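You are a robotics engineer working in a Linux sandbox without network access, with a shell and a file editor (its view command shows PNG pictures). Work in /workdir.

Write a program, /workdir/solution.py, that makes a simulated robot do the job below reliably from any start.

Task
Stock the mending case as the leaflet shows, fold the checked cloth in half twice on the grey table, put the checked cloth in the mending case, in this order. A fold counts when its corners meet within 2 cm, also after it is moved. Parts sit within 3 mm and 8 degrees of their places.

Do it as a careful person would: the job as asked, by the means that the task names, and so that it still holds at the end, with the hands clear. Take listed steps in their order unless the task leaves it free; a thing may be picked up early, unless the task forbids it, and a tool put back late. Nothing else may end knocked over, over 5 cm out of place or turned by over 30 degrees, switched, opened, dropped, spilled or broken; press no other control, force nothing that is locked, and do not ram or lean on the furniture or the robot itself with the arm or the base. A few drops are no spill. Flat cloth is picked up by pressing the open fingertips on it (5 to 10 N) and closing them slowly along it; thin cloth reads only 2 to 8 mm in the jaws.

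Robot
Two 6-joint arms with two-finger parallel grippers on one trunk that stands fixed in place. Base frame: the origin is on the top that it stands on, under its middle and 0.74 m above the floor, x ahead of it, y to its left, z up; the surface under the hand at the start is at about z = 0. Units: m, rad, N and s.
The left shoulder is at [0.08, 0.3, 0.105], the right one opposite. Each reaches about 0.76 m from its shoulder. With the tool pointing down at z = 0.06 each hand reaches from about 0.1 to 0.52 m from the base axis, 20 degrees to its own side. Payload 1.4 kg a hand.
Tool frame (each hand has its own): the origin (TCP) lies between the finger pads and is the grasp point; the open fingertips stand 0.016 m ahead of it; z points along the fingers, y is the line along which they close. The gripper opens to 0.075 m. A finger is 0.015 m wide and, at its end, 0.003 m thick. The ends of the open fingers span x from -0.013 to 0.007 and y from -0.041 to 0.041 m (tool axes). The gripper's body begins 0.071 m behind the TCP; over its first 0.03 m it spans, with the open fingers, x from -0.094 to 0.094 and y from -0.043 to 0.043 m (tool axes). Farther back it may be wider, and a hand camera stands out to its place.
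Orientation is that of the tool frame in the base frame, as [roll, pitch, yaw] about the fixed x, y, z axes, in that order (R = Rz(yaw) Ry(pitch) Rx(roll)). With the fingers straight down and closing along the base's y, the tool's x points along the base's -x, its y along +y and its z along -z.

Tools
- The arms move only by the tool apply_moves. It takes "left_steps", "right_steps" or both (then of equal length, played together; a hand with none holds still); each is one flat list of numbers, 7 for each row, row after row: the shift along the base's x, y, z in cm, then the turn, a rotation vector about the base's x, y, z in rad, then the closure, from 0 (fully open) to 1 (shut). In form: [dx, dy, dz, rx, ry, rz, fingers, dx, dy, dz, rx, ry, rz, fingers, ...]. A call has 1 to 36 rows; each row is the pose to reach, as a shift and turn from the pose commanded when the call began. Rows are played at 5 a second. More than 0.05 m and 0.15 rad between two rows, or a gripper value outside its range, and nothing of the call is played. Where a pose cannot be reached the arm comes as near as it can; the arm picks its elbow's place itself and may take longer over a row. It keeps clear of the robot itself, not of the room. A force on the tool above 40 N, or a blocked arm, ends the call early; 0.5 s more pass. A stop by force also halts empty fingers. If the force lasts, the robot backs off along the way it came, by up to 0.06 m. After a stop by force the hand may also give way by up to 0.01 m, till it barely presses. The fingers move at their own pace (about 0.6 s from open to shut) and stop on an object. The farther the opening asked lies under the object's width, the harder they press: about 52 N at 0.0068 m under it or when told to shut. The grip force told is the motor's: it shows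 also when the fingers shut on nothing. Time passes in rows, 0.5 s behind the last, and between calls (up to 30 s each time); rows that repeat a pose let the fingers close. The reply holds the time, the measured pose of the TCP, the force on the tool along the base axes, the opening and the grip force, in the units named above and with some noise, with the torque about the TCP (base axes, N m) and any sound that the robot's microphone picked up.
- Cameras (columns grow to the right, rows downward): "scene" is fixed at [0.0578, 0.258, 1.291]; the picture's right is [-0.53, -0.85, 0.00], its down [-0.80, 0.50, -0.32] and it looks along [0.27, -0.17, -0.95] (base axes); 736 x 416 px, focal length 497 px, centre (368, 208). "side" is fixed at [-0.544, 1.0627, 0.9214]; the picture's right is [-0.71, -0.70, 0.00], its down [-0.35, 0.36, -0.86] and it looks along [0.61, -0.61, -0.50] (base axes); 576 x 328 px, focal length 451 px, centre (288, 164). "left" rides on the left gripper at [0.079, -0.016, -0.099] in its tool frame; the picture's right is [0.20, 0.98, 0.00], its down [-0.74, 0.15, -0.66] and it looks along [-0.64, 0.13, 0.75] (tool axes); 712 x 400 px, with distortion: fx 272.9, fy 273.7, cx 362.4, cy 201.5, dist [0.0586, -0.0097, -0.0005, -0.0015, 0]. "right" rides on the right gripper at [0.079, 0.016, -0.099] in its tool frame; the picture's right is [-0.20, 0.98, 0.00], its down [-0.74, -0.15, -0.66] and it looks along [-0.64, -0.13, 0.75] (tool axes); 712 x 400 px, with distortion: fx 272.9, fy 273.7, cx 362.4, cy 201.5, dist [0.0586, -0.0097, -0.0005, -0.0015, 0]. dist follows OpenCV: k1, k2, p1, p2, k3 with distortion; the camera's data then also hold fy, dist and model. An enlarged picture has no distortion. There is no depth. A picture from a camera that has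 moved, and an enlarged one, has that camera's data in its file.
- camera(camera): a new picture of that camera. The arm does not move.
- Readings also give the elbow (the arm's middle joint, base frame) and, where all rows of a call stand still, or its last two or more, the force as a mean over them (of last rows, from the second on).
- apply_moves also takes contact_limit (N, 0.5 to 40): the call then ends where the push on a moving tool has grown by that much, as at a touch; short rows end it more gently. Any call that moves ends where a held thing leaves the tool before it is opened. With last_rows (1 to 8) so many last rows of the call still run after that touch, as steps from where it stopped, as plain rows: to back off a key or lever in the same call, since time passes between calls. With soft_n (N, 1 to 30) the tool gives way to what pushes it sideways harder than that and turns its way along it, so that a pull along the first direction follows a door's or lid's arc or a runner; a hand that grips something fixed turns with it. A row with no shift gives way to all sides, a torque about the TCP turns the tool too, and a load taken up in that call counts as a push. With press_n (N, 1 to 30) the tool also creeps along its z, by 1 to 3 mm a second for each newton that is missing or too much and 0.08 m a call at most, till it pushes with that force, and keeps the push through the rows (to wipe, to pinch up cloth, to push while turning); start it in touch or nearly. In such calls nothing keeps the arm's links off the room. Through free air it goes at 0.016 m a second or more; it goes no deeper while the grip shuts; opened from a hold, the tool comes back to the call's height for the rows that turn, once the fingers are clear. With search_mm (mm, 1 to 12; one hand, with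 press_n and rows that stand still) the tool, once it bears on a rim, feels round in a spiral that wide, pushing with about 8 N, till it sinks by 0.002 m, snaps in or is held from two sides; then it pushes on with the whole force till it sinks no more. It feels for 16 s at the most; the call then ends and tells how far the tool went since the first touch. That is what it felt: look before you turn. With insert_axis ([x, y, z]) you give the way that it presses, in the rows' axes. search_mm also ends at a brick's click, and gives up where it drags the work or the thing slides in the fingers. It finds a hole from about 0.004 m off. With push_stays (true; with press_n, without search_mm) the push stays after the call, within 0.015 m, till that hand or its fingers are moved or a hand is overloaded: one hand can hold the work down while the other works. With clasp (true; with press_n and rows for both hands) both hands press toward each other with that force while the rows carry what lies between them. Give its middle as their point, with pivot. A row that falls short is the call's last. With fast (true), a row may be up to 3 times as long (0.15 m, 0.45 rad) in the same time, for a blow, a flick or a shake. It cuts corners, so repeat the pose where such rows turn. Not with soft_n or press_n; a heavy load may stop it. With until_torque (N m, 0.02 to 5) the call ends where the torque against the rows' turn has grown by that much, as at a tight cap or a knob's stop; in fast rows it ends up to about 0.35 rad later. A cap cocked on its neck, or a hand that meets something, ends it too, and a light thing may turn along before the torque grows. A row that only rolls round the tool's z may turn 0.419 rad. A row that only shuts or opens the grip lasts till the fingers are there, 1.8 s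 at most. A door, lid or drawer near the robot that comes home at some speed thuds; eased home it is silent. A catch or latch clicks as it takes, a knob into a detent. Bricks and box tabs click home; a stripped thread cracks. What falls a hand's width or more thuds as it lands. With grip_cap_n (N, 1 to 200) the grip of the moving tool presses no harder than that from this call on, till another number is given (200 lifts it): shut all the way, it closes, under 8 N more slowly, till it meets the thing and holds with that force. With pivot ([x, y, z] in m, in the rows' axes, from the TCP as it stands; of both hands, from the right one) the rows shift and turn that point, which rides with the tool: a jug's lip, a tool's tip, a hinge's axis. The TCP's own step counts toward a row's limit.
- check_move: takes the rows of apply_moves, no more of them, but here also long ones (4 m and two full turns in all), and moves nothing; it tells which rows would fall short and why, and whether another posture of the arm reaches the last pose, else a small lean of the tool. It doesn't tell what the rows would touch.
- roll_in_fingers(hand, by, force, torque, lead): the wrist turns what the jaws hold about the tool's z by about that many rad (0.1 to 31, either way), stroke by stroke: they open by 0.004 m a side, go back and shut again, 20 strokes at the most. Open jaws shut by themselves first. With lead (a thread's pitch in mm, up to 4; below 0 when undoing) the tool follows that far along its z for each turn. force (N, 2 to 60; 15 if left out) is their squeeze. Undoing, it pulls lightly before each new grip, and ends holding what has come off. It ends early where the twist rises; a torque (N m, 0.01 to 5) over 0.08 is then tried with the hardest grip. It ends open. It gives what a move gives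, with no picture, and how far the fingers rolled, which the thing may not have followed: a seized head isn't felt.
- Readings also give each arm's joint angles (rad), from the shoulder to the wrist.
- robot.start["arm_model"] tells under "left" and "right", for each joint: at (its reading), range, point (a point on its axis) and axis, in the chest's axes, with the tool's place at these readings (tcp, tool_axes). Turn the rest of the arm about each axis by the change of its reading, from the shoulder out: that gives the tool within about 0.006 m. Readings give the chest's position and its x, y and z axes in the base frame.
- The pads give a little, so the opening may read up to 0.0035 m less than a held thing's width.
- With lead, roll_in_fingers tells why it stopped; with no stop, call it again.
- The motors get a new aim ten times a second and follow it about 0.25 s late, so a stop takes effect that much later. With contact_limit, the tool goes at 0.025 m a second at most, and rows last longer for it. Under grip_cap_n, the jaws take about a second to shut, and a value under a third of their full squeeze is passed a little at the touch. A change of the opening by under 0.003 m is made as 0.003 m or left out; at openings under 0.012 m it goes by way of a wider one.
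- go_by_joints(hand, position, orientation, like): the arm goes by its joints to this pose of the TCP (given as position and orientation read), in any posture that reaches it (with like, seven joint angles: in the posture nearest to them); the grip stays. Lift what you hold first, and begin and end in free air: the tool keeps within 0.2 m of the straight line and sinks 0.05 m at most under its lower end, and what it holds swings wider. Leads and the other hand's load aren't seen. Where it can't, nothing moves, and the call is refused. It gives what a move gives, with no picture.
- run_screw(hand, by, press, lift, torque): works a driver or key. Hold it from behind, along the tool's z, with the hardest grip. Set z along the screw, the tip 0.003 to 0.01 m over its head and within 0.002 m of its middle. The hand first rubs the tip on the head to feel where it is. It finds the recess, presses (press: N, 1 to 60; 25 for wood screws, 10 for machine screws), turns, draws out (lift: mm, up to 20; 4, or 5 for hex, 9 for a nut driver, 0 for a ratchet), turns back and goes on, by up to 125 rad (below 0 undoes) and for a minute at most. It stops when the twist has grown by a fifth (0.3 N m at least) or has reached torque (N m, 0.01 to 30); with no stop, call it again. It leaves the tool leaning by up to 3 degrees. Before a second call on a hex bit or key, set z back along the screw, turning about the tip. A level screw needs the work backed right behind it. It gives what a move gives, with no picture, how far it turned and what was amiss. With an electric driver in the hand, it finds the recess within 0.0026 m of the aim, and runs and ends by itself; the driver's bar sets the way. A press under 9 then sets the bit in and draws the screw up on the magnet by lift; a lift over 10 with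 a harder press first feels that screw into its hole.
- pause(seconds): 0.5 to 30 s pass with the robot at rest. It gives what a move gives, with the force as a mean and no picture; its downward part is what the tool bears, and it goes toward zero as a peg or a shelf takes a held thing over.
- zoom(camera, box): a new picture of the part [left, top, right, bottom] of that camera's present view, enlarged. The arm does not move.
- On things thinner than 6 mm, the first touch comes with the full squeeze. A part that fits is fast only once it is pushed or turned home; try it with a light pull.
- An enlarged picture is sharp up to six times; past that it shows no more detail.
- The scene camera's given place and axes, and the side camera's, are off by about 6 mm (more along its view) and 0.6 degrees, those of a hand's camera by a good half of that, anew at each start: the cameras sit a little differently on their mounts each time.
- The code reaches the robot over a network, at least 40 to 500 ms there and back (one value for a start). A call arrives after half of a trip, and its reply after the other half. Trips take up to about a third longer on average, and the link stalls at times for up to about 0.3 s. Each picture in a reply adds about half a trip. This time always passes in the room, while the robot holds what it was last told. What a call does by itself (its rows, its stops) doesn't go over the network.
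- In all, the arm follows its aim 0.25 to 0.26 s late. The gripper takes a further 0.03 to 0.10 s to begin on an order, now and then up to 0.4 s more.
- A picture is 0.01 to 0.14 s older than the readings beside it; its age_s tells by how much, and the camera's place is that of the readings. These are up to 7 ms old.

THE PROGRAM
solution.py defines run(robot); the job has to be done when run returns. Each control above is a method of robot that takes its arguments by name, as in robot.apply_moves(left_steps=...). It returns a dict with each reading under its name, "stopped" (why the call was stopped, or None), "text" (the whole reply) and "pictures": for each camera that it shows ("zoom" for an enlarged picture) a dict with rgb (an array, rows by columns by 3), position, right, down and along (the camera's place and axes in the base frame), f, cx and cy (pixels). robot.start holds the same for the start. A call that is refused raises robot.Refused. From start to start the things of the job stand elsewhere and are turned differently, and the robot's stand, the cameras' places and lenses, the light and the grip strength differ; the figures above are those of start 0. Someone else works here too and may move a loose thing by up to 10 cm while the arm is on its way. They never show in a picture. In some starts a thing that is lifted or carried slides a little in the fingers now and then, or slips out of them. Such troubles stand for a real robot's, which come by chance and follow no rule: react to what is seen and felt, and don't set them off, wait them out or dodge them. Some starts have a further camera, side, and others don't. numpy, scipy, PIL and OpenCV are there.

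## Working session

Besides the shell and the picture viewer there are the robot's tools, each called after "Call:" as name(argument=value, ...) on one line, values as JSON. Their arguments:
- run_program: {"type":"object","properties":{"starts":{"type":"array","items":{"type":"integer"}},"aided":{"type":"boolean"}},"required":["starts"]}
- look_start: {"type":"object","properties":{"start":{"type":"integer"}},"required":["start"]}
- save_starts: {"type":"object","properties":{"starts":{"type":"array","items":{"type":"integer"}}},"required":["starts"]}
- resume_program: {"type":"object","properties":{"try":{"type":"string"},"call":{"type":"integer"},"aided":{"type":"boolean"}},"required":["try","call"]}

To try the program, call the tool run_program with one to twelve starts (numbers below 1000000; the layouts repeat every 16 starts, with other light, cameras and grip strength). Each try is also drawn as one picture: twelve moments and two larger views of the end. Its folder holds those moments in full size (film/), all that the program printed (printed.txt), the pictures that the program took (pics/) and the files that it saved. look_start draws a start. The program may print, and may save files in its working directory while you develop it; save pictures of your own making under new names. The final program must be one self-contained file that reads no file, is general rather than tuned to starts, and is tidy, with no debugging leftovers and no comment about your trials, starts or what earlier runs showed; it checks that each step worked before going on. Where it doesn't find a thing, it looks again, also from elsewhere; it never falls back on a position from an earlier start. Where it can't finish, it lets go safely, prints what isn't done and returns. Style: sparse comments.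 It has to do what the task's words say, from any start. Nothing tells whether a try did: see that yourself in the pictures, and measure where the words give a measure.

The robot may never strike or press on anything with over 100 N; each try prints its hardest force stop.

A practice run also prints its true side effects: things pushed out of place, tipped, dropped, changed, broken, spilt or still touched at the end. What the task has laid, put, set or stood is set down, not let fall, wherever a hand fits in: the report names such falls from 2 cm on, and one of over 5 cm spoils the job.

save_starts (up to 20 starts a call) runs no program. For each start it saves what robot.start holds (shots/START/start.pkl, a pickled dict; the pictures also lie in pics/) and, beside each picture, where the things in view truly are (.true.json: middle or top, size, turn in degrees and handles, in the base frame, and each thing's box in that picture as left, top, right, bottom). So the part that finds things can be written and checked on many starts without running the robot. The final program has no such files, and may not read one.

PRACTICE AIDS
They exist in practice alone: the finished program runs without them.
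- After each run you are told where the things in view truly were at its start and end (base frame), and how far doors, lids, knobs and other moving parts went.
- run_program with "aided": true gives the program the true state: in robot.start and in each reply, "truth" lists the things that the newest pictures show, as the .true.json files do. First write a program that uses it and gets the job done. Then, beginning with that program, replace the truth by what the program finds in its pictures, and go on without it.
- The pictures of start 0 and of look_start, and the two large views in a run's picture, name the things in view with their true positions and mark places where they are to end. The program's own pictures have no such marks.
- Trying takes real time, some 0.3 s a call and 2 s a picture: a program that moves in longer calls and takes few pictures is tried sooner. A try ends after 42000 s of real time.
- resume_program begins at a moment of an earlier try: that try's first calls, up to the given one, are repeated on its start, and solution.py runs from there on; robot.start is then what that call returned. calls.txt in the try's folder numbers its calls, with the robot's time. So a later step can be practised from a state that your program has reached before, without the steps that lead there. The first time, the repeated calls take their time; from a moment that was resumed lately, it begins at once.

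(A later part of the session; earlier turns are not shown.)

Call:
run_program(starts=[0,2,6,9,13,29,45,61,77,93,109,125], aided=true)

```text
start 0: the program ran to its end; ended at 524 s after 264 calls; force stops 0; side effects: none; picture: runs/153_start0/film.png
truly, at the start (base frame, m): cotton spool middle [0.608, -0.289, 0.017], turned -85.0 degrees; cotton spool middle [0.57, -0.341, 0.017], turned -99.0 degrees; cotton spool middle [0.171, -0.197, 0.017], turned 55.0 degrees; cotton spool middle [0.337, -0.315, 0.017], turned 88.0 degrees; cotton spool middle [0.617, -0.213, 0.017], turned -111.0 degrees; pin pot middle [0.293, -0.381, 0.013], turned 149.0 degrees; thimble middle [0.333, -0.47, 0.011], turned -112.0 degrees; needle tube middle [0.398, -0.299, 0.031], turned 33.0 degrees; tape measure middle [0.475, -0.467, 0.008], turned -158.0 degrees; checked cloth middle [0.386, 0.232, 0.001], its own corners [[0.227, 0.417, 0.002], [0.205, 0.084, 0.001], [0.536, 0.055, 0.001], [0.559, 0.388, 0.001]], 100% lying open; grey table top [0.348, 0.08, 0.0], turned -90.0 degrees; mending case top [0.441, -0.142, 0.005], turned -90.0 degrees; mending case middle [0.398, -0.142, 0.017], turned -90.0 degrees; mending kit leaflet middle [0.647, 0.203, 0.143], turned -90.0 degrees
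truly, at the end (base frame, m): cotton spool middle [0.608, -0.289, 0.017], turned -85.0 degrees; cotton spool middle [0.57, -0.341, 0.017], turned -99.0 degrees; cotton spool middle [0.171, -0.197, 0.017], turned 55.0 degrees; cotton spool middle [0.337, -0.315, 0.017], turned 88.0 degrees; cotton spool middle [0.617, -0.213, 0.017], turned -111.0 degrees; pin pot middle [0.293, -0.381, 0.013], turned 149.0 degrees; thimble middle [0.333, -0.47, 0.011], turned -112.0 degrees; needle tube middle [0.398, -0.299, 0.031], turned 33.0 degrees; tape measure middle [0.475, -0.467, 0.008], turned -158.0 degrees; checked cloth middle [0.448, -0.142, 0.01], its own corners [[0.371, -0.064, 0.016], [0.373, -0.061, 0.006], [0.378, -0.056, 0.006], [0.375, -0.054, 0.013]], 27% lying open; grey table top [0.348, 0.08, 0.0], turned -90.0 degrees; mending case top [0.441, -0.142, 0.005], turned -90.0 degrees; mending kit leaflet middle [0.647, 0.203, 0.143], turned -90.0 degrees

start 2: the program ran to its end; ended at 343 s after 229 calls; force stops 0; side effects: none; picture: runs/153_start2/film.png
truly, at the start (base frame, m): cotton spool middle [0.306, -0.59, 0.017], turned 42.0 degrees; cotton spool middle [0.118, -0.582, 0.017], turned -128.0 degrees; cotton spool middle [0.396, -0.587, 0.017], turned -150.0 degrees; cotton spool middle [-0.015, -0.398, 0.017], turned 23.0 degrees; cotton spool middle [0.114, -0.524, 0.017], turned 66.0 degrees; pin pot middle [0.403, -0.642, 0.013], turned 72.0 degrees; thimble middle [0.24, -0.616, 0.011], turned 137.0 degrees; needle tube middle [0.537, -0.478, 0.031], turned -17.0 degrees; tape measure middle [0.127, -0.659, 0.008], turned 171.0 degrees; checked cloth middle [0.277, -0.04, 0.001], its own corners [[0.059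, 0.07, 0.002], [0.166, -0.246, 0.001], [0.483, -0.146, 0.001], [0.377, 0.17, 0.001]], 100% lying open; grey table top [0.298, -0.17, 0.0], turned -90.0 degrees; mending case top [0.391, -0.392, 0.005], turned -90.0 degrees; mending case middle [0.348, -0.392, 0.017], turned -90.0 degrees; mending kit leaflet middle [0.613, -0.023, 0.143], turned -88.0 degrees
truly, at the end (base frame, m): cotton spool middle [0.306, -0.59, 0.017], turned 42.0 degrees; cotton spool middle [0.118, -0.582, 0.017], turned -128.0 degrees; cotton spool middle [0.396, -0.587, 0.017], turned -150.0 degrees; cotton spool middle [-0.015, -0.398, 0.017], turned 23.0 degrees; cotton spool middle [0.114, -0.524, 0.017], turned 66.0 degrees; pin pot middle [0.403, -0.642, 0.013], turned 72.0 degrees; thimble middle [0.24, -0.616, 0.011], turned 137.0 degrees; needle tube middle [0.537, -0.478, 0.031], turned -17.0 degrees; tape measure middle [0.127, -0.659, 0.008], turned 171.0 degrees; checked cloth middle [0.411, -0.402, 0.011], its own corners [[0.355, -0.371, 0.011], [0.347, -0.301, 0.007], [0.351, -0.298, 0.009], [0.352, -0.328, 0.025]], 28% lying open; grey table top [0.298, -0.17, 0.0], turned -90.0 degrees; mending case top [0.391, -0.392, 0.005], turned -90.0 degrees; mending case middle [0.348, -0.392, 0.017], turned -90.0 degrees; mending kit leaflet middle [0.613, -0.023, 0.143], turned -88.0 degrees

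start 6: the program ran to its end; ended at 487 s after 332 calls; force stops 0; side effects: none; picture: runs/153_start6/film.png
truly, at the start (base frame, m): cotton spool middle [0.381, -0.362, 0.017], turned -148.0 degrees; cotton spool middle [0.199, -0.219, 0.017], turned 176.0 degrees; cotton spool middle [0.358, -0.48, 0.017], turned -150.0 degrees; cotton spool middle [0.137, -0.377, 0.017], turned 28.0 degrees; cotton spool middle [0.444, -0.449, 0.017], turned 179.0 degrees; pin pot middle [0.237, -0.303, 0.013], turned 19.0 degrees; thimble middle [0.129, -0.243, 0.011], turned -41.0 degrees; needle tube middle [0.496, -0.3, 0.031], turned -67.0 degrees; tape measure middle [0.555, -0.318, 0.008], turned -37.0 degrees; checked cloth middle [0.4, 0.235, 0.001], its own corners [[0.222, 0.401, 0.002], [0.237, 0.067, 0.001], [0.569, 0.076, 0.001], [0.554, 0.409, 0.001]], 100% lying open; grey table top [0.348, 0.08, 0.0], turned -90.0 degrees; mending case top [0.441, -0.142, 0.005], turned -90.0 degrees; mending case middle [0.398, -0.142, 0.017], turned -90.0 degrees; mending kit leaflet middle [0.666, 0.253, 0.143], turned -89.0 degrees
truly, at the end (base frame, m): cotton spool middle [0.381, -0.362, 0.017], turned -148.0 degrees; cotton spool middle [0.199, -0.219, 0.017], turned 176.0 degrees; cotton spool middle [0.358, -0.48, 0.017], turned -150.0 degrees; cotton spool middle [0.137, -0.377, 0.017], turned 28.0 degrees; cotton spool middle [0.444, -0.449, 0.017], turned 179.0 degrees; pin pot middle [0.237, -0.303, 0.013], turned 19.0 degrees; thimble middle [0.129, -0.243, 0.011], turned -41.0 degrees; needle tube middle [0.496, -0.3, 0.031], turned -67.0 degrees; tape measure middle [0.555, -0.318, 0.008], turned -37.0 degrees; checked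 cloth middle [0.43, -0.133, 0.01], its own corners [[0.356, -0.06, 0.018], [0.349, -0.054, 0.006], [0.354, -0.048, 0.007], [0.356, -0.053, 0.018]], 27% lying open; grey table top [0.348, 0.08, 0.0], turned -90.0 degrees; mending case top [0.441, -0.146, 0.005], turned -91.0 degrees; mending case middle [0.398, -0.145, 0.017], turned -91.0 degrees

start 9: the program ran to its end; ended at 426 s after 242 calls; force stops 0; side effects: none; picture: runs/153_start9/film.png
truly, at the start (base frame, m): cotton spool middle [0.367, -0.557, 0.017], turned -92.0 degrees; cotton spool middle [0.422, -0.606, 0.017], turned 103.0 degrees; cotton spool middle [0.454, -0.67, 0.017], turned 170.0 degrees; cotton spool middle [0.14, -0.508, 0.017], turned 2.0 degrees; cotton spool middle [0.188, -0.489, 0.017], turned 12.0 degrees; pin pot middle [0.661, -0.443, 0.013], turned 84.0 degrees; thimble middle [0.395, -0.515, 0.011], turned 91.0 degrees; needle tube middle [0.45, -0.559, 0.031], turned -173.0 degrees; tape measure middle [0.298, -0.525, 0.008], turned -175.0 degrees; checked cloth middle [0.336, 0.042, 0.001], its own corners [[0.105, 0.118, 0.002], [0.256, -0.179, 0.001], [0.555, -0.034, 0.001], [0.404, 0.264, 0.001]], 100% lying open; grey table top [0.348, -0.12, 0.0], turned -90.0 degrees; mending case top [0.441, -0.342, 0.005], turned -90.0 degrees; mending kit leaflet middle [0.66, 0.069, 0.143], turned -92.0 degrees; mending case middle [0.398, -0.342, 0.017], turned -90.0 degrees
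truly, at the end (base frame, m): cotton spool middle [0.367, -0.557, 0.017], turned -92.0 degrees; cotton spool middle [0.422, -0.606, 0.017], turned 103.0 degrees; cotton spool middle [0.454, -0.67, 0.017], turned 170.0 degrees; cotton spool middle [0.14, -0.508, 0.017], turned 2.0 degrees; cotton spool middle [0.188, -0.489, 0.017], turned 12.0 degrees; pin pot middle [0.661, -0.443, 0.013], turned 84.0 degrees; thimble middle [0.395, -0.515, 0.011], turned 91.0 degrees; needle tube middle [0.45, -0.559, 0.031], turned -173.0 degrees; tape measure middle [0.298, -0.525, 0.008], turned -175.0 degrees; checked cloth middle [0.451, -0.337, 0.011], its own corners [[0.366, -0.26, 0.017], [0.38, -0.258, 0.006], [0.378, -0.256, 0.007], [0.379, -0.251, 0.013]], 27% lying open; grey table top [0.348, -0.12, 0.0], turned -90.0 degrees; mending case top [0.441, -0.342, 0.005], turned -90.0 degrees; mending case middle [0.398, -0.342, 0.017], turned -90.0 degrees

start 13: the program ran to its end; ended at 382 s after 239 calls; force stops 0; side effects: none; picture: runs/153_start13/film.png
truly, at the start (base frame, m): cotton spool middle [0.056, -0.473, 0.017], turned -27.0 degrees; cotton spool middle [0.288, -0.62, 0.017], turned 107.0 degrees; cotton spool middle [0.468, -0.498, 0.017], turned 150.0 degrees; cotton spool middle [0.14, -0.47, 0.017], turned 128.0 degrees; cotton spool middle [0.198, -0.545, 0.017], turned -156.0 degrees; pin pot middle [0.396, -0.567, 0.013], turned 113.0 degrees; thimble middle [0.585, -0.343, 0.011], turned 150.0 degrees; needle tube middle [0.487, -0.581, 0.031], turned -117.0 degrees; tape measure middle [0.256, -0.475, 0.008], turned 70.0 degrees; checked cloth middle [0.334, 0.066, 0.001], its own corners [[0.168, 0.244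, 0.002], [0.159, -0.089, 0.001], [0.491, -0.105, 0.001], [0.5, 0.229, 0.001]], 100% lying open; grey table top [0.298, -0.07, 0.0], turned -90.0 degrees; mending case top [0.391, -0.292, 0.005], turned -90.0 degrees; mending kit leaflet middle [0.613, 0.055, 0.143], turned -87.0 degrees
truly, at the end (base frame, m): cotton spool middle [0.056, -0.473, 0.017], turned -27.0 degrees; cotton spool middle [0.288, -0.62, 0.017], turned 107.0 degrees; cotton spool middle [0.468, -0.498, 0.017], turned 150.0 degrees; cotton spool middle [0.14, -0.47, 0.017], turned 128.0 degrees; cotton spool middle [0.198, -0.545, 0.017], turned -156.0 degrees; pin pot middle [0.396, -0.567, 0.013], turned 113.0 degrees; thimble middle [0.585, -0.343, 0.011], turned 150.0 degrees; needle tube middle [0.487, -0.581, 0.031], turned -117.0 degrees; tape measure middle [0.256, -0.475, 0.008], turned 70.0 degrees; checked cloth middle [0.408, -0.303, 0.01], its own corners [[0.332, -0.229, 0.017], [0.327, -0.227, 0.006], [0.327, -0.222, 0.008], [0.333, -0.22, 0.016]], 28% lying open; grey table top [0.298, -0.07, 0.0], turned -90.0 degrees; mending case top [0.391, -0.292, 0.005], turned -90.0 degrees

start 29: the program ran to its end; ended at 387 s after 244 calls; force stops 0; side effects: none; picture: runs/153_start29/film.png
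truly, at the start (base frame, m): cotton spool middle [0.056, -0.473, 0.017], turned -27.0 degrees; cotton spool middle [0.288, -0.62, 0.017], turned 107.0 degrees; cotton spool middle [0.468, -0.498, 0.017], turned 150.0 degrees; cotton spool middle [0.14, -0.47, 0.017], turned 128.0 degrees; cotton spool middle [0.198, -0.545, 0.017], turned -156.0 degrees; pin pot middle [0.396, -0.567, 0.013], turned 113.0 degrees; thimble middle [0.585, -0.343, 0.011], turned 150.0 degrees; needle tube middle [0.487, -0.581, 0.031], turned -117.0 degrees; tape measure middle [0.256, -0.475, 0.008], turned 70.0 degrees; checked cloth middle [0.334, 0.066, 0.001], its own corners [[0.168, 0.244, 0.002], [0.159, -0.089, 0.001], [0.491, -0.105, 0.001], [0.5, 0.229, 0.001]], 100% lying open; grey table top [0.298, -0.07, 0.0], turned -90.0 degrees; mending case top [0.391, -0.292, 0.005], turned -90.0 degrees; mending kit leaflet middle [0.613, 0.055, 0.143], turned -87.0 degrees
truly, at the end (base frame, m): cotton spool middle [0.056, -0.473, 0.017], turned -27.0 degrees; cotton spool middle [0.288, -0.62, 0.017], turned 107.0 degrees; cotton spool middle [0.468, -0.498, 0.017], turned 150.0 degrees; cotton spool middle [0.14, -0.47, 0.017], turned 128.0 degrees; cotton spool middle [0.198, -0.545, 0.017], turned -156.0 degrees; pin pot middle [0.396, -0.567, 0.013], turned 113.0 degrees; thimble middle [0.585, -0.343, 0.011], turned 150.0 degrees; needle tube middle [0.487, -0.581, 0.031], turned -117.0 degrees; tape measure middle [0.256, -0.475, 0.008], turned 70.0 degrees; checked cloth middle [0.411, -0.302, 0.01], its own corners [[0.343, -0.218, 0.018], [0.336, -0.221, 0.006], [0.34, -0.214, 0.007], [0.339, -0.217, 0.017]], 27% lying open; grey table top [0.298, -0.07, 0.0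], turned -90.0 degrees; mending case top [0.391, -0.292, 0.005], turned -90.0 degrees

start 45: the program ran to its end; ended at 386 s after 247 calls; force stops 0; side effects: none; picture: runs/153_start45/film.png
truly, at the start (base frame, m): cotton spool middle [0.056, -0.473, 0.017], turned -27.0 degrees; cotton spool middle [0.288, -0.62, 0.017], turned 107.0 degrees; cotton spool middle [0.468, -0.498, 0.017], turned 150.0 degrees; cotton spool middle [0.14, -0.47, 0.017], turned 128.0 degrees; cotton spool middle [0.198, -0.545, 0.017], turned -156.0 degrees; pin pot middle [0.396, -0.567, 0.013], turned 113.0 degrees; thimble middle [0.585, -0.343, 0.011], turned 150.0 degrees; needle tube middle [0.487, -0.581, 0.031], turned -117.0 degrees; tape measure middle [0.256, -0.475, 0.008], turned 70.0 degrees; checked cloth middle [0.334, 0.066, 0.001], its own corners [[0.168, 0.244, 0.002], [0.159, -0.089, 0.001], [0.491, -0.105, 0.001], [0.5, 0.229, 0.001]], 100% lying open; grey table top [0.298, -0.07, 0.0], turned -90.0 degrees; mending case top [0.391, -0.292, 0.005], turned -90.0 degrees; mending kit leaflet middle [0.613, 0.055, 0.143], turned -87.0 degrees
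truly, at the end (base frame, m): cotton spool middle [0.056, -0.473, 0.017], turned -27.0 degrees; cotton spool middle [0.288, -0.62, 0.017], turned 107.0 degrees; cotton spool middle [0.468, -0.498, 0.017], turned 150.0 degrees; cotton spool middle [0.198, -0.545, 0.017], turned -156.0 degrees; pin pot middle [0.396, -0.567, 0.013], turned 113.0 degrees; thimble middle [0.585, -0.343, 0.011], turned 150.0 degrees; needle tube middle [0.487, -0.581, 0.031], turned -117.0 degrees; tape measure middle [0.256, -0.475, 0.008], turned 70.0 degrees; checked cloth middle [0.391, -0.279, 0.012], its own corners [[0.315, -0.2, 0.017], [0.317, -0.201, 0.006], [0.317, -0.199, 0.008], [0.32, -0.196, 0.016]], 25% lying open; grey table top [0.298, -0.07, 0.0], turned -90.0 degrees; mending case top [0.391, -0.292, 0.005], turned -90.0 degrees; mending kit leaflet middle [0.613, 0.055, 0.143], turned -87.0 degrees

start 61: the program ran to its end; ended at 388 s after 250 calls; force stops 0; side effects: none; picture: runs/153_start61/film.png
truly, at the start (base frame, m): cotton spool middle [0.056, -0.473, 0.017], turned -27.0 degrees; cotton spool middle [0.288, -0.62, 0.017], turned 107.0 degrees; cotton spool middle [0.468, -0.498, 0.017], turned 150.0 degrees; cotton spool middle [0.14, -0.47, 0.017], turned 128.0 degrees; cotton spool middle [0.198, -0.545, 0.017], turned -156.0 degrees; pin pot middle [0.396, -0.567, 0.013], turned 113.0 degrees; thimble middle [0.585, -0.343, 0.011], turned 150.0 degrees; needle tube middle [0.487, -0.581, 0.031], turned -117.0 degrees; tape measure middle [0.256, -0.475, 0.008], turned 70.0 degrees; checked cloth middle [0.334, 0.066, 0.001], its own corners [[0.168, 0.244, 0.002], [0.159, -0.089, 0.001], [0.491, -0.105, 0.001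], [0.5, 0.229, 0.001]], 100% lying open; grey table top [0.298, -0.07, 0.0], turned -90.0 degrees; mending case top [0.391, -0.292, 0.005], turned -90.0 degrees; mending kit leaflet middle [0.613, 0.055, 0.143], turned -87.0 degrees
truly, at the end (base frame, m): cotton spool middle [0.056, -0.473, 0.017], turned -27.0 degrees; cotton spool middle [0.288, -0.62, 0.017], turned 107.0 degrees; cotton spool middle [0.468, -0.498, 0.017], turned 150.0 degrees; cotton spool middle [0.14, -0.47, 0.017], turned 128.0 degrees; cotton spool middle [0.198, -0.545, 0.017], turned -156.0 degrees; pin pot middle [0.396, -0.567, 0.013], turned 113.0 degrees; thimble middle [0.585, -0.343, 0.011], turned 150.0 degrees; needle tube middle [0.487, -0.581, 0.031], turned -117.0 degrees; tape measure middle [0.256, -0.475, 0.008], turned 70.0 degrees; checked cloth middle [0.393, -0.313, 0.01], its own corners [[0.299, -0.263, 0.016], [0.303, -0.264, 0.006], [0.304, -0.248, 0.006], [0.3, -0.232, 0.009]], 28% lying open; grey table top [0.298, -0.07, 0.0], turned -90.0 degrees; mending case top [0.391, -0.292, 0.005], turned -90.0 degrees

start 77: the program ran to its end; ended at 349 s after 236 calls; force stops 0; side effects: none; picture: runs/153_start77/film.png
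truly, at the start (base frame, m): cotton spool middle [0.056, -0.473, 0.017], turned -27.0 degrees; cotton spool middle [0.288, -0.62, 0.017], turned 107.0 degrees; cotton spool middle [0.468, -0.498, 0.017], turned 150.0 degrees; cotton spool middle [0.14, -0.47, 0.017], turned 128.0 degrees; cotton spool middle [0.198, -0.545, 0.017], turned -156.0 degrees; pin pot middle [0.396, -0.567, 0.013], turned 113.0 degrees; thimble middle [0.585, -0.343, 0.011], turned 150.0 degrees; needle tube middle [0.487, -0.581, 0.031], turned -117.0 degrees; tape measure middle [0.256, -0.475, 0.008], turned 70.0 degrees; checked cloth middle [0.334, 0.066, 0.001], its own corners [[0.168, 0.244, 0.002], [0.159, -0.089, 0.001], [0.491, -0.105, 0.001], [0.5, 0.229, 0.001]], 100% lying open; grey table top [0.298, -0.07, 0.0], turned -90.0 degrees; mending case top [0.391, -0.292, 0.005], turned -90.0 degrees; mending kit leaflet middle [0.613, 0.055, 0.143], turned -87.0 degrees
truly, at the end (base frame, m): cotton spool middle [0.056, -0.473, 0.017], turned -27.0 degrees; cotton spool middle [0.288, -0.62, 0.017], turned 107.0 degrees; cotton spool middle [0.468, -0.498, 0.017], turned 150.0 degrees; cotton spool middle [0.14, -0.47, 0.017], turned 128.0 degrees; cotton spool middle [0.198, -0.545, 0.017], turned -156.0 degrees; pin pot middle [0.396, -0.567, 0.013], turned 113.0 degrees; thimble middle [0.585, -0.343, 0.011], turned 150.0 degrees; needle tube middle [0.487, -0.581, 0.031], turned -117.0 degrees; tape measure middle [0.256, -0.475, 0.008], turned 70.0 degrees; checked cloth middle [0.409, -0.303, 0.011], its own corners [[0.341, -0.219, 0.018], [0.337, -0.219, 0.006], [0.34, -0.21, 0.007], [0.339, -0.223, 0.018]], 27% lying open; grey table top [0.298, -0.07, 0.0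], turned -90.0 degrees; mending case top [0.391, -0.292, 0.005], turned -90.0 degrees

start 93: the program ran to its end; ended at 358 s after 238 calls; force stops 0; side effects: none; picture: runs/153_start93/film.png
truly, at the start (base frame, m): cotton spool middle [0.056, -0.473, 0.017], turned -27.0 degrees; cotton spool middle [0.288, -0.62, 0.017], turned 107.0 degrees; cotton spool middle [0.468, -0.498, 0.017], turned 150.0 degrees; cotton spool middle [0.14, -0.47, 0.017], turned 128.0 degrees; cotton spool middle [0.198, -0.545, 0.017], turned -156.0 degrees; pin pot middle [0.396, -0.567, 0.013], turned 113.0 degrees; thimble middle [0.585, -0.343, 0.011], turned 150.0 degrees; needle tube middle [0.487, -0.581, 0.031], turned -117.0 degrees; tape measure middle [0.256, -0.475, 0.008], turned 70.0 degrees; checked cloth middle [0.334, 0.066, 0.001], its own corners [[0.168, 0.244, 0.002], [0.159, -0.089, 0.001], [0.491, -0.105, 0.001], [0.5, 0.229, 0.001]], 100% lying open; grey table top [0.298, -0.07, 0.0], turned -90.0 degrees; mending case top [0.391, -0.292, 0.005], turned -90.0 degrees; mending kit leaflet middle [0.613, 0.055, 0.143], turned -87.0 degrees
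truly, at the end (base frame, m): cotton spool middle [0.288, -0.62, 0.017], turned 107.0 degrees; cotton spool middle [0.468, -0.498, 0.017], turned 150.0 degrees; cotton spool middle [0.14, -0.47, 0.017], turned 128.0 degrees; cotton spool middle [0.198, -0.545, 0.017], turned -156.0 degrees; pin pot middle [0.396, -0.567, 0.013], turned 113.0 degrees; thimble middle [0.585, -0.343, 0.011], turned 150.0 degrees; needle tube middle [0.487, -0.581, 0.031], turned -117.0 degrees; tape measure middle [0.256, -0.475, 0.008], turned 70.0 degrees; checked cloth middle [0.411, -0.301, 0.009], its own corners [[0.345, -0.219, 0.017], [0.337, -0.218, 0.006], [0.34, -0.209, 0.007], [0.341, -0.214, 0.018]], 28% lying open; grey table top [0.298, -0.07, 0.0], turned -90.0 degrees; mending case top [0.391, -0.292, 0.005], turned -90.0 degrees; mending kit leaflet middle [0.613, 0.055, 0.143], turned -87.0 degrees

start 109: the program ran to its end; ended at 349 s after 235 calls; force stops 0; side effects: none; picture: runs/153_start109/film.png
truly, at the start (base frame, m): cotton spool middle [0.056, -0.473, 0.017], turned -27.0 degrees; cotton spool middle [0.288, -0.62, 0.017], turned 107.0 degrees; cotton spool middle [0.468, -0.498, 0.017], turned 150.0 degrees; cotton spool middle [0.14, -0.47, 0.017], turned 128.0 degrees; cotton spool middle [0.198, -0.545, 0.017], turned -156.0 degrees; pin pot middle [0.396, -0.567, 0.013], turned 113.0 degrees; thimble middle [0.585, -0.343, 0.011], turned 150.0 degrees; needle tube middle [0.487, -0.581, 0.031], turned -117.0 degrees; tape measure middle [0.256, -0.475, 0.008], turned 70.0 degrees; checked cloth middle [0.334, 0.066, 0.001], its own corners [[0.168, 0.244, 0.002], [0.159, -0.089, 0.001], [0.491, -0.105,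 0.001], [0.5, 0.229, 0.001]], 100% lying open; grey table top [0.298, -0.07, 0.0], turned -90.0 degrees; mending case top [0.391, -0.292, 0.005], turned -90.0 degrees; mending kit leaflet middle [0.613, 0.055, 0.143], turned -87.0 degrees
truly, at the end (base frame, m): cotton spool middle [0.056, -0.473, 0.017], turned -27.0 degrees; cotton spool middle [0.288, -0.62, 0.017], turned 107.0 degrees; cotton spool middle [0.468, -0.498, 0.017], turned 150.0 degrees; cotton spool middle [0.14, -0.47, 0.017], turned 128.0 degrees; cotton spool middle [0.198, -0.545, 0.017], turned -156.0 degrees; pin pot middle [0.396, -0.567, 0.013], turned 113.0 degrees; thimble middle [0.585, -0.343, 0.011], turned 150.0 degrees; needle tube middle [0.487, -0.581, 0.031], turned -117.0 degrees; tape measure middle [0.256, -0.475, 0.008], turned 70.0 degrees; checked cloth middle [0.406, -0.312, 0.01], its own corners [[0.34, -0.227, 0.019], [0.327, -0.236, 0.006], [0.333, -0.223, 0.006], [0.333, -0.228, 0.019]], 27% lying open; grey table top [0.298, -0.07, 0.0], turned -90.0 degrees; mending case top [0.391, -0.292, 0.005], turned -90.0 degrees; mending kit leaflet middle [0.613, 0.055, 0.143], turned -87.0 degrees

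start 125: the program ran to its end; ended at 359 s after 245 calls; force stops 0; side effects: none; picture: runs/153_start125/film.png
truly, at the start (base frame, m): cotton spool middle [0.056, -0.473, 0.017], turned -27.0 degrees; cotton spool middle [0.288, -0.62, 0.017], turned 107.0 degrees; cotton spool middle [0.468, -0.498, 0.017], turned 150.0 degrees; cotton spool middle [0.14, -0.47, 0.017], turned 128.0 degrees; cotton spool middle [0.198, -0.545, 0.017], turned -156.0 degrees; pin pot middle [0.396, -0.567, 0.013], turned 113.0 degrees; thimble middle [0.585, -0.343, 0.011], turned 150.0 degrees; needle tube middle [0.487, -0.581, 0.031], turned -117.0 degrees; tape measure middle [0.256, -0.475, 0.008], turned 70.0 degrees; checked cloth middle [0.334, 0.066, 0.001], its own corners [[0.168, 0.244, 0.002], [0.159, -0.089, 0.001], [0.491, -0.105, 0.001], [0.5, 0.229, 0.001]], 100% lying open; grey table top [0.298, -0.07, 0.0], turned -90.0 degrees; mending case top [0.391, -0.292, 0.005], turned -90.0 degrees; mending kit leaflet middle [0.613, 0.055, 0.143], turned -87.0 degrees; mending case middle [0.348, -0.292, 0.017], turned -90.0 degrees
truly, at the end (base frame, m): cotton spool middle [0.056, -0.473, 0.017], turned -27.0 degrees; cotton spool middle [0.288, -0.62, 0.017], turned 107.0 degrees; cotton spool middle [0.468, -0.498, 0.017], turned 150.0 degrees; cotton spool middle [0.14, -0.47, 0.017], turned 128.0 degrees; cotton spool middle [0.198, -0.545, 0.017], turned -156.0 degrees; pin pot middle [0.396, -0.567, 0.013], turned 113.0 degrees; thimble middle [0.585, -0.343, 0.011], turned 150.0 degrees; needle tube middle [0.487, -0.581, 0.031], turned -117.0 degrees; tape measure middle [0.256, -0.475, 0.008], turned 70.0 degrees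; checked cloth middle [0.392, -0.288, 0.01], its own corners [[0.313, -0.206, 0.013], [0.315, -0.206, 0.006], [0.321, -0.205, 0.007], [0.324, -0.203, 0.011]], 25% lying open; grey table top [0.298, -0.07, 0.0], turned -90.0 degrees; mending case top [0.391, -0.292, 0.005], turned -90.0 degrees; mending kit leaflet middle [0.613, 0.055, 0.143], turned -87.0 degrees
```

```bash
cd /workdir && python3 f11.py 153 s; grep -E "TROUBLE|CRASH" runs/153*/log.txt | cut -c1-150
```

```text
153/2 dp 31,15 in 36,37 tip -9,6 g 2.5 2.2 sz -5,0 L 54 > 62,42,4 24,14,18 M 76
153/125 dp 32,18 in 32,30 tip -15,8 g 4.4 2.6 sz 15,13 L 30 > -3,-4,9 -6,2,6 M 11
153/29 dp 33,20 in 32,34 tip -14,6 g 2.9 2.7 sz 11,11 L 18 > -2,2,12 0,-2,10 M 13
153/13 dp 33,22 in 29,30 tip -11,5 g 2.8 2.8 sz 8,19 L 18 > 1,2,10 -5,2,8 M 11
153/93 dp 33,20 in 30,32 tip -13,7 g 2.7 2.7 sz 10,15 L 18 > -2,4,8 -2,0,10 M 11
153/0 dp 34,21 in 26,23 tip -11,4 g 2.9 2.6 sz 8,16 L 36 > 2,-6,7 -3,-2,5 M 11
153/45 dp 34,23 in 28,30 tip -11,8 g 2.4 2.9 sz 10,9 L 30 > 2,9,8 -6,4,12 M 13
153/109 dp 34,21 in 28,32 tip -14,11 g 3.0 3.2 sz 0,10 L 27 > -12,6,12 -4,0,13 M 23
153/6 dp 34,20 in 27,28 tip -12,5 g 2.5 2.7 sz 11,20 L 24 > 8,0,10 1,-4,10 M 14
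153/9 dp 34,23 in 30,33 tip -11,8 g 3.2 2.7 sz 11,18 L 22 > 4,4,12 -8,1,10 M 13
153/77 dp 35,21 in 24,28 tip -13,8 g 1.9 2.9 sz 3,13 L 30 > 0,6,10 8,4,14 M 18
153/61 dp 35,21 in 29,29 tip -11,6 g 3.0 1.5 sz 9,18 L 32 > 8,-7,11 -26,3,2 M 35
0 sh13 sh13 li12 la14 sh14 ['3:4,10,-3 2:7,8,-10 1:2,3,-10'] gap ['1.9', '1.9']
109 sh23 sh20 li19 la20 sh20 ['3:-7,-1,0 2:-7,4,-13 1:-13,-9,-13'] gap ['3.5', '3.2']
125 sh11 sh11 li11 la11 sh10 sh11 ['3:11,3,-2 2:8,1,-6 1:2,0,-7'] gap ['3.0', '2.6']
13 sh10 sh12 li13 la13 sh13 ['3:1,9,-1 2:-5,7,-9 1:-5,2,-11'] gap ['4.2', '4.0']
2 sh75 sh75 li76 la73 sh73 ['3:-3,43,14 2:-4,73,-2 1:-8,70,-4'] gap ['3.9', '3.6']
29 sh13 sh13 sh12 li13 la13 sh14 ['3:-4,1,-1 2:-3,4,-11 1:-7,-3,-12'] gap ['3.6', '3.6']
45 sh14 sh13 li14 la12 sh12 sh11 ['3:5,4,-1 2:2,1,-9 1:2,-1,-11'] gap ['2.9', '2.9']
6 sh14 sh14 sh17 li17 la17 sh16 sh16 ['3:0,7,0 2:-2,12,-11 1:-7,6,-12'] gap ['3.0', '3.0']
61 sh35 sh34 li35 la32 sh32 ['3:1,31,-7 2:5,15,-10 1:4,-1,-10'] gap ['5.4', '4.8']
77 sh18 sh17 li17 la16 sh17 ['3:-2,-4,0 2:-1,9,-11 1:-4,0,-12'] gap ['3.5', '3.5']
9 sh13 sh13 li13 la15 sh15 sh17 ['3:13,9,-4 2:12,4,-10 1:14,2,-11'] gap ['2.6', '2.6']
93 sh11 sh11 li11 la15 sh15 ['3:-4,5,1 2:-5,10,-10 1:-8,1,-11'] gap ['4.4', '4.0']
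```

```bash
cd /workdir; cat > t80.py <<'E'
from devlib import *
import re,t78
D=t78.rows(sys.argv[1]); out=[]
for i,d in enumerate(D['run']):
    V=runviews(d); t=open(f'runs/{d}/log.txt').read(); var=eval(re.search(r'VAR (.*)',t)[1]); t=t[t.rfind('STATE ready2')+1:]
    m=V[int(re.search(r'view (\d+) right',t[t.index('now pressed'):])[1])]; tool=m['tool']; low=tip(tool)[2]-.006*abs(tool[2,0])-.001
    m['frame']=shifted(m['frame'],-low*Z); v=load(m); on=unit(flat(tool[:3,1])); on*=-np.sign(on[0]); inw=np.cross(on,Z)
    inner=flat(tip(tool))+m['gap']/2*on; c=find_corner([v],inner-.03*on-.03*inw,on,inw,.02)
    dep=var.get('depth') or var.get('DEPTHS',(0,.0285))[1]; ins=var.get('INSETS',(0,.029))[1]
    out.append((d,dep*1000,ins*1000,(inner-c)@on*1000,(inner-c)@inw*1000,low*1000,(tool[2,1]*np.sign(tool[:3,1]@on))*m['gap']*1000,D['din'][i],D['sz0'][i],D['sz3'][i],D['gap'][i],D['M'][i]))
for o in sorted(out,key=lambda o:o[4]-max(o[7],0)): print(o[0].replace('_start','/')[2:],'d%.1f(%+.1f) i%.1f(%+.1f) low%.0f st%.1f din%d sz%d,%d g%.1f M%d'%(o[3],o[3]-o[1],o[4]-max(o[7],0),o[4]-o[2],*o[5:]))
E
python3 t80.py '15[123]'
```

```text
2/93 d26.5(-0.5) i22.3(+3.3) low-2 st2.2 din6 sz2,11 g3.4 M17
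2/2 d26.5(-0.5) i23.0(+4.0) low1 st2.1 din6 sz7,11 g2.8 M21
2/29 d26.1(-0.9) i23.9(+1.9) low-1 st2.1 din3 sz-3,9 g1.8 M16
1/77 d36.0(+3.0) i24.0(-2.0) low-3 st2.2 din3 sz-1,3 g3.2 M27
3/109 d29.6(+1.1) i24.2(-0.8) low-2 st2.2 din4 sz0,10 g3.2 M23
1/109 d37.0(+4.0) i24.5(-2.5) low-2 st2.4 din2 sz-1,4 g7.7 M21
3/77 d32.0(+3.5) i24.8(-0.2) low-3 st2.3 din4 sz3,13 g2.9 M18
1/125 d28.2(-0.8) i25.0(+1.0) low-1 st2.1 din5 sz9,18 g2.6 M13
2/61 d23.4(-0.6) i25.4(+0.4) low-1 st2.2 din0 sz-3,-1 g1.8 M26
1/9 d32.1(+3.1) i26.4(-0.6) low-1 st2.4 din2 sz7,10 g2.9 M17
2/45 d24.3(+0.3) i26.8(-0.2) low-2 st2.1 din2 sz-1,16 g1.4 M43
1/93 d30.0(+1.0) i27.1(-0.9) low-2 st2.3 din1 sz10,17 g2.7 M12
1/6 d34.2(+1.2) i27.2(+0.2) low-2 st2.4 din2 sz7,22 g3.0 M16
1/61 d29.3(+0.3) i27.3(-0.7) low-1 st2.4 din1 sz-2,17 g2.4 M15
3/45 d28.6(+0.1) i27.5(+0.5) low-2 st2.0 din2 sz10,9 g2.9 M13
2/77 d28.3(+1.3) i27.6(-1.4) low-3 st2.2 din0 sz7,14 g2.9 M14
2/109 d24.7(+0.7) i28.3(-0.7) low-2 st2.2 din-6 sz-2,11 g2.5 M19
3/13 d29.4(+0.9) i28.8(+0.8) low-1 st2.2 din1 sz8,19 g2.8 M11
3/9 d30.9(+2.4) i29.1(-0.9) low-1 st2.3 din3 sz11,18 g2.7 M13
2/0 d25.5(-1.5) i29.1(+0.1) low-2 st2.2 din-3 sz3,-1 g2.6 M14
3/6 d29.4(+0.9) i29.2(+1.2) low-2 st2.3 din1 sz11,20 g2.7 M14
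2/13 d27.4(+0.4) i29.6(+1.6) low-1 st2.2 din1 sz7,18 g2.2 M12
1/13 d32.6(-0.4) i29.6(+1.6) low-1 st2.3 din1 sz3,19 g3.4 M26
1/29 d28.6(-0.4) i29.7(+1.7) low-1 st2.0 din1 sz-3,8 g3.2 M18
1/0 d32.5(-0.5) i30.2(+1.2) low-2 st2.2 din0 sz13,22 g2.9 M19
1/2 d26.8(-2.2) i30.8(+2.8) low1 st1.9 din1 sz8,19 g2.5 M15
1/45 d34.4(+1.4) i31.0(+2.0) low-2 st2.3 din-9 sz2,4 g2.6 M21
3/93 d28.8(+0.3) i31.5(+0.5) low-2 st2.1 din2 sz10,15 g2.7 M11
3/0 d27.2(-1.3) i32.0(+3.0) low-2 st1.9 din-3 sz8,16 g2.6 M11
3/29 d29.7(+1.2) i32.6(+1.6) low-0 st2.2 din2 sz11,11 g2.7 M13
3/61 d29.4(+0.9) i33.4(+0.4) low-1 st2.3 din0 sz9,18 g1.5 M35
3/125 d26.6(-1.9) i35.4(+2.4) low-1 st2.0 din-2 sz15,13 g2.6 M11
3/2 d27.0(-1.5) i36.6(+4.6) low1 st2.1 din1 sz-5,0 g2.2 M76
```

```bash
cd /workdir && cat > t81.py <<'E'
from devlib import *
import re,t78
D=t78.rows(sys.argv[1]); out=[]; ims=[]
def stripe_shift(view, corner, along, across):
    spots=np.arange(.012,.012+2*CHECK,.0005)
    pixels=view.project(corner+grid([.004,.005,.006,.007],spots,[LAYER])@[along,across,Z])
    shade=np.diff(tint(lookup(view.soft,pixels)))[...,0].reshape(4,-1).mean(0)
    wave=(shade-shade.mean())@np.exp(1j*PI*spots/CHECK)
    return (np.angle(wave)*CHECK/PI-CHECK/2+.006)%CHECK-.006, abs(wave)/len(spots)/shade.std(), view.shows(pixels).mean()
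for i,d in enumerate(D['run']):
    V=runviews(d); t=open(f'runs/{d}/log.txt').read(); var=eval(re.search(r'VAR (.*)',t)[1]); t=t[t.rfind('STATE ready2')+1:]
    m=V[int(re.search(r'view (\d+) right',t[t.index('now pressed'):])[1])]; tool=m['tool']; low=tip(tool)[2]-.006*abs(tool[2,0])-.001
    sc=load(V[int(re.findall(r'view (\d+) scene',t[:t.index('now pressed')])[-1])])
    m['frame']=shifted(m['frame'],-(low+.0015)*Z); v=load(m); on=unit(flat(tool[:3,1])); on*=-np.sign(on[0]); inw=np.cross(on,Z)
    inner=flat(tip(tool))+m['gap']/2*on; c=find_corner([v],inner-.03*on-.03*inw,on,inw,.02); s=stripe_shift(v,c,on,inw)
    c2=find_corner([sc],c,on,inw,.02); s2=stripe_shift(sc,c2,on,inw) if c2 is not None else (0,0,0)
    out.append((d,(inner-c)@on*1000,((inner-c)@inw-s[0])*1000,s[0]*1000,*s[1:],s2[0]*1000,*s2[1:],D['din'][i],D['in0'][i],D['sz0'][i],D['sz3'][i],D['gap'][i],D['M'][i]))
    if d[:3]=='153':
        cc=v.project(inner-.02*on); W=330; sz=v.scale(inner)*.07; M=np.array([[W/sz,0,W/2-cc[0]*W/sz],[0,W/sz,110-cc[1]*W/sz]]); im=cv2.warpAffine(bgr(v),M,(W,190),flags=cv2.INTER_CUBIC)
        for p,col in ((c+.001*Z,(0,255,0)),(c+s[0]*inw+.001*Z,(0,0,255)),*[(apply(tool,[x,k*m['gap']/2,.016]),(0,255,255)) for k in (1,-1) for x in (-.006,.006)]): dots(im,M@np.r_[v.project(p),1],col,2)
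        cv2.putText(im,d[9:],(2,12),0,.45,(0,0,255)); ims.append(im)
cv2.imwrite('v/a.png',np.vstack([np.hstack(ims[i:i+4]) for i in range(0,12,4)]))
for o in sorted(out,key=lambda o:o[2]): print(o[0].replace('_start','/')[2:],'d%.0f i%.1f s%.1f %.1f %.1f|%.1f %.1f %.1f|din%d in%d sz%d,%d g%.1f M%d'%o[1:])
E
python3 t81.py '15[123]'; grep -n "^FINGER\|^def tip\|^TIP" -A2 src/*.py | head -12
```

```text
2/93 d27 i24.6 s4.7 0.6 1.0|-4.2 0.5 0.6|din6 in25 sz2,11 g3.4 M17
2/61 d23 i26.5 s1.7 0.7 1.0|0.0 0.0 0.0|din0 in22 sz-3,-1 g1.8 M26
3/77 d31 i26.7 s2.9 0.6 1.0|3.0 0.7 0.1|din4 in24 sz3,13 g2.9 M18
1/109 d36 i27.1 s2.4 0.7 1.0|-1.6 0.6 0.1|din2 in27 sz-1,4 g7.7 M21
1/9 d32 i27.1 s4.1 0.7 1.0|0.0 0.0 0.0|din2 in27 sz7,10 g2.9 M17
1/77 d35 i27.3 s2.3 0.6 1.0|2.3 0.7 0.2|din3 in23 sz-1,3 g3.2 M27
3/109 d29 i27.9 s1.5 0.7 1.0|-2.9 0.7 0.2|din4 in28 sz0,10 g3.2 M23
1/61 d29 i28.1 s2.5 0.7 1.0|0.0 0.0 0.0|din1 in25 sz-2,17 g2.4 M15
2/77 d27 i28.1 s2.3 0.7 1.0|3.8 0.7 0.2|din0 in24 sz7,14 g2.9 M14
1/93 d29 i28.4 s2.3 0.7 1.0|-2.1 0.7 0.5|din1 in26 sz10,17 g2.7 M12
2/109 d25 i28.6 s2.0 0.7 1.0|-4.4 0.7 0.4|din-6 in28 sz-2,11 g2.5 M19
2/2 d26 i28.7 s2.3 0.6 1.0|0.0 0.0 0.0|din6 in26 sz7,11 g2.8 M21
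2/29 d25 i28.8 s0.8 0.7 1.0|0.0 0.0 0.0|din3 in25 sz-3,9 g1.8 M16
3/13 d29 i28.9 s2.6 0.7 1.0|-5.3 0.7 0.3|din1 in29 sz8,19 g2.8 M11
1/6 d33 i29.0 s3.2 0.7 1.0|-3.7 0.7 1.0|din2 in26 sz7,22 g3.0 M16
2/45 d23 i29.3 s1.7 0.7 1.0|9.2 0.7 0.7|din2 in28 sz-1,16 g1.4 M43
1/125 d28 i29.4 s2.6 0.6 1.0|2.4 0.7 0.6|din5 in27 sz9,18 g2.6 M13
2/0 d25 i29.6 s1.8 0.7 1.0|-0.8 0.6 0.2|din-3 in25 sz3,-1 g2.6 M14
3/45 d28 i29.6 s1.9 0.7 1.0|-0.8 0.7 0.5|din2 in28 sz10,9 g2.9 M13
1/45 d34 i29.9 s2.1 0.7 1.0|-1.2 0.4 0.5|din-9 in28 sz2,4 g2.6 M21
1/0 d33 i30.4 s1.8 0.7 1.0|3.3 0.7 0.3|din0 in26 sz13,22 g2.9 M19
1/13 d33 i30.9 s0.9 0.7 1.0|-2.8 0.7 0.3|din1 in27 sz3,19 g3.4 M26
3/6 d29 i31.1 s1.6 0.6 1.0|-4.1 0.6 1.0|din1 in27 sz11,20 g2.7 M14
2/13 d27 i31.3 s1.3 0.7 1.0|-4.3 0.7 0.4|din1 in27 sz7,18 g2.2 M12
3/0 d27 i31.3 s2.1 0.7 1.0|3.5 0.6 0.2|din-3 in26 sz8,16 g2.6 M11
3/9 d30 i31.5 s3.0 0.7 1.0|0.0 0.0 0.0|din3 in30 sz11,18 g2.7 M13
1/29 d28 i32.0 s1.5 0.7 1.0|0.0 0.0 0.0|din1 in28 sz-3,8 g3.2 M18
1/2 d26 i33.4 s1.2 0.7 1.0|0.0 0.0 0.0|din1 in31 sz8,19 g2.5 M15
3/93 d29 i33.5 s1.9 0.7 1.0|1.9 0.7 0.3|din2 in30 sz10,15 g2.7 M11
3/61 d29 i33.9 s1.5 0.7 1.0|0.0 0.0 0.0|din0 in29 sz9,18 g1.5 M35
3/125 d27 i35.2 s1.4 0.7 1.0|6.5 0.2 0.5|din-2 in32 sz15,13 g2.6 M11
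3/29 d29 i36.2 s0.6 0.6 1.0|0.0 0.0 0.0|din2 in32 sz11,11 g2.7 M13
3/2 d27 i39.1 s0.5 0.7 1.0|0.0 0.0 0.0|din1 in36 sz-5,0 g2.2 M76
src/1_geometry.py:104:TIP = .016
src/1_geometry.py-105-OPEN = .075
src/1_geometry.py-106-LOWER = np.array([-2.583, -1.536, -1.536, -3.107, -1.536, -2.059])
--
src/1_geometry.py:115:def tip(tools):
src/1_geometry.py-116-    return place(tools) + TIP * tools[..., :3, 2]
src/1_geometry.py-117-
--
src/1_geometry.py:179:FINGER = np.array([[.007, -.066], [.007, TIP], [-.005, TIP], [-.049, -.027], [-.097, -.049],
src/1_geometry.py-180-                   [-.097, -.066]])
src/1_geometry.py-181-
```

View /workdir/v/a.png

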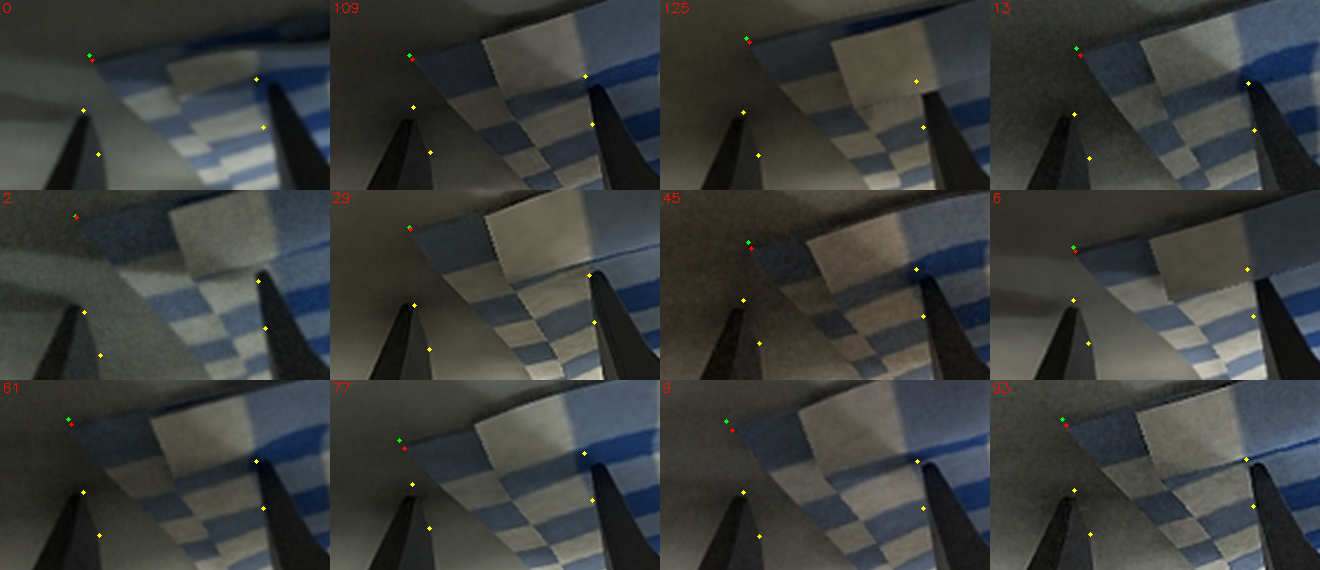

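```bash
cd /workdir; cat > e.py <<'E'
from ed import *
sub('7_cloth.py',"            arms = [arm for arm, layers in zip(self.arms, self.CAUGHT) if arm.gap < (layers - .15 * attempt) * LAYER]\n","            arms = [arm for arm in self.arms if arm.gap < 1.2 * LAYER]\n")
sub('7_cloth.py',"    CAUGHT, SHORT, SKEW, ALONG = (1.3, 1.3), .017, .019, .009\n","    SHORT, SKEW, ALONG = .017, .019, .009\n")
sub('7_cloth.py',"    CAUGHT, TILT, HALF, LANDING = (1.3, 2), .35, .164, -.028\n","    TILT, HALF, LANDING = .35, .164, -.028\n")
sub('7_cloth.py',"(.028, .029), (.03, .0285)","(.028, .032), (.03, .0295)")
sub('7_cloth.py',"-.0022 / max(gap, .025), -gap)","-T.get('step', .0022) / max(gap, .025), -gap)")
E
python3 e.py; cat > x/var.py <<'E'
_S=[0,2,6,9,13,29,45,61,77,93,109,125]
VAR={n:dict(step=.0032, look=1, stow=1) for i,n in enumerate(_S)}
E
python3 bx.py x/var.py x/c19.py; sed -i "s/print(r\[9:\],' '.join(f'{a\[:2\]}{b}' for a,b in re.findall(r'cloth (\\\\w+) .\*max (\\\\d+)',t)).*/print(r[9:]+':'+'>'.join(re.findall(r'cloth .*max (\\\\d+)',t)[-1:]),end=' ')/" f11.py; python3 f11.py 153 s | tail -1
```

```text
2595 lines
0:14 109:20 125:11 13:13 2:73 29:14 45:11 6:16 61:32 77:17 9:17 93:15 
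```

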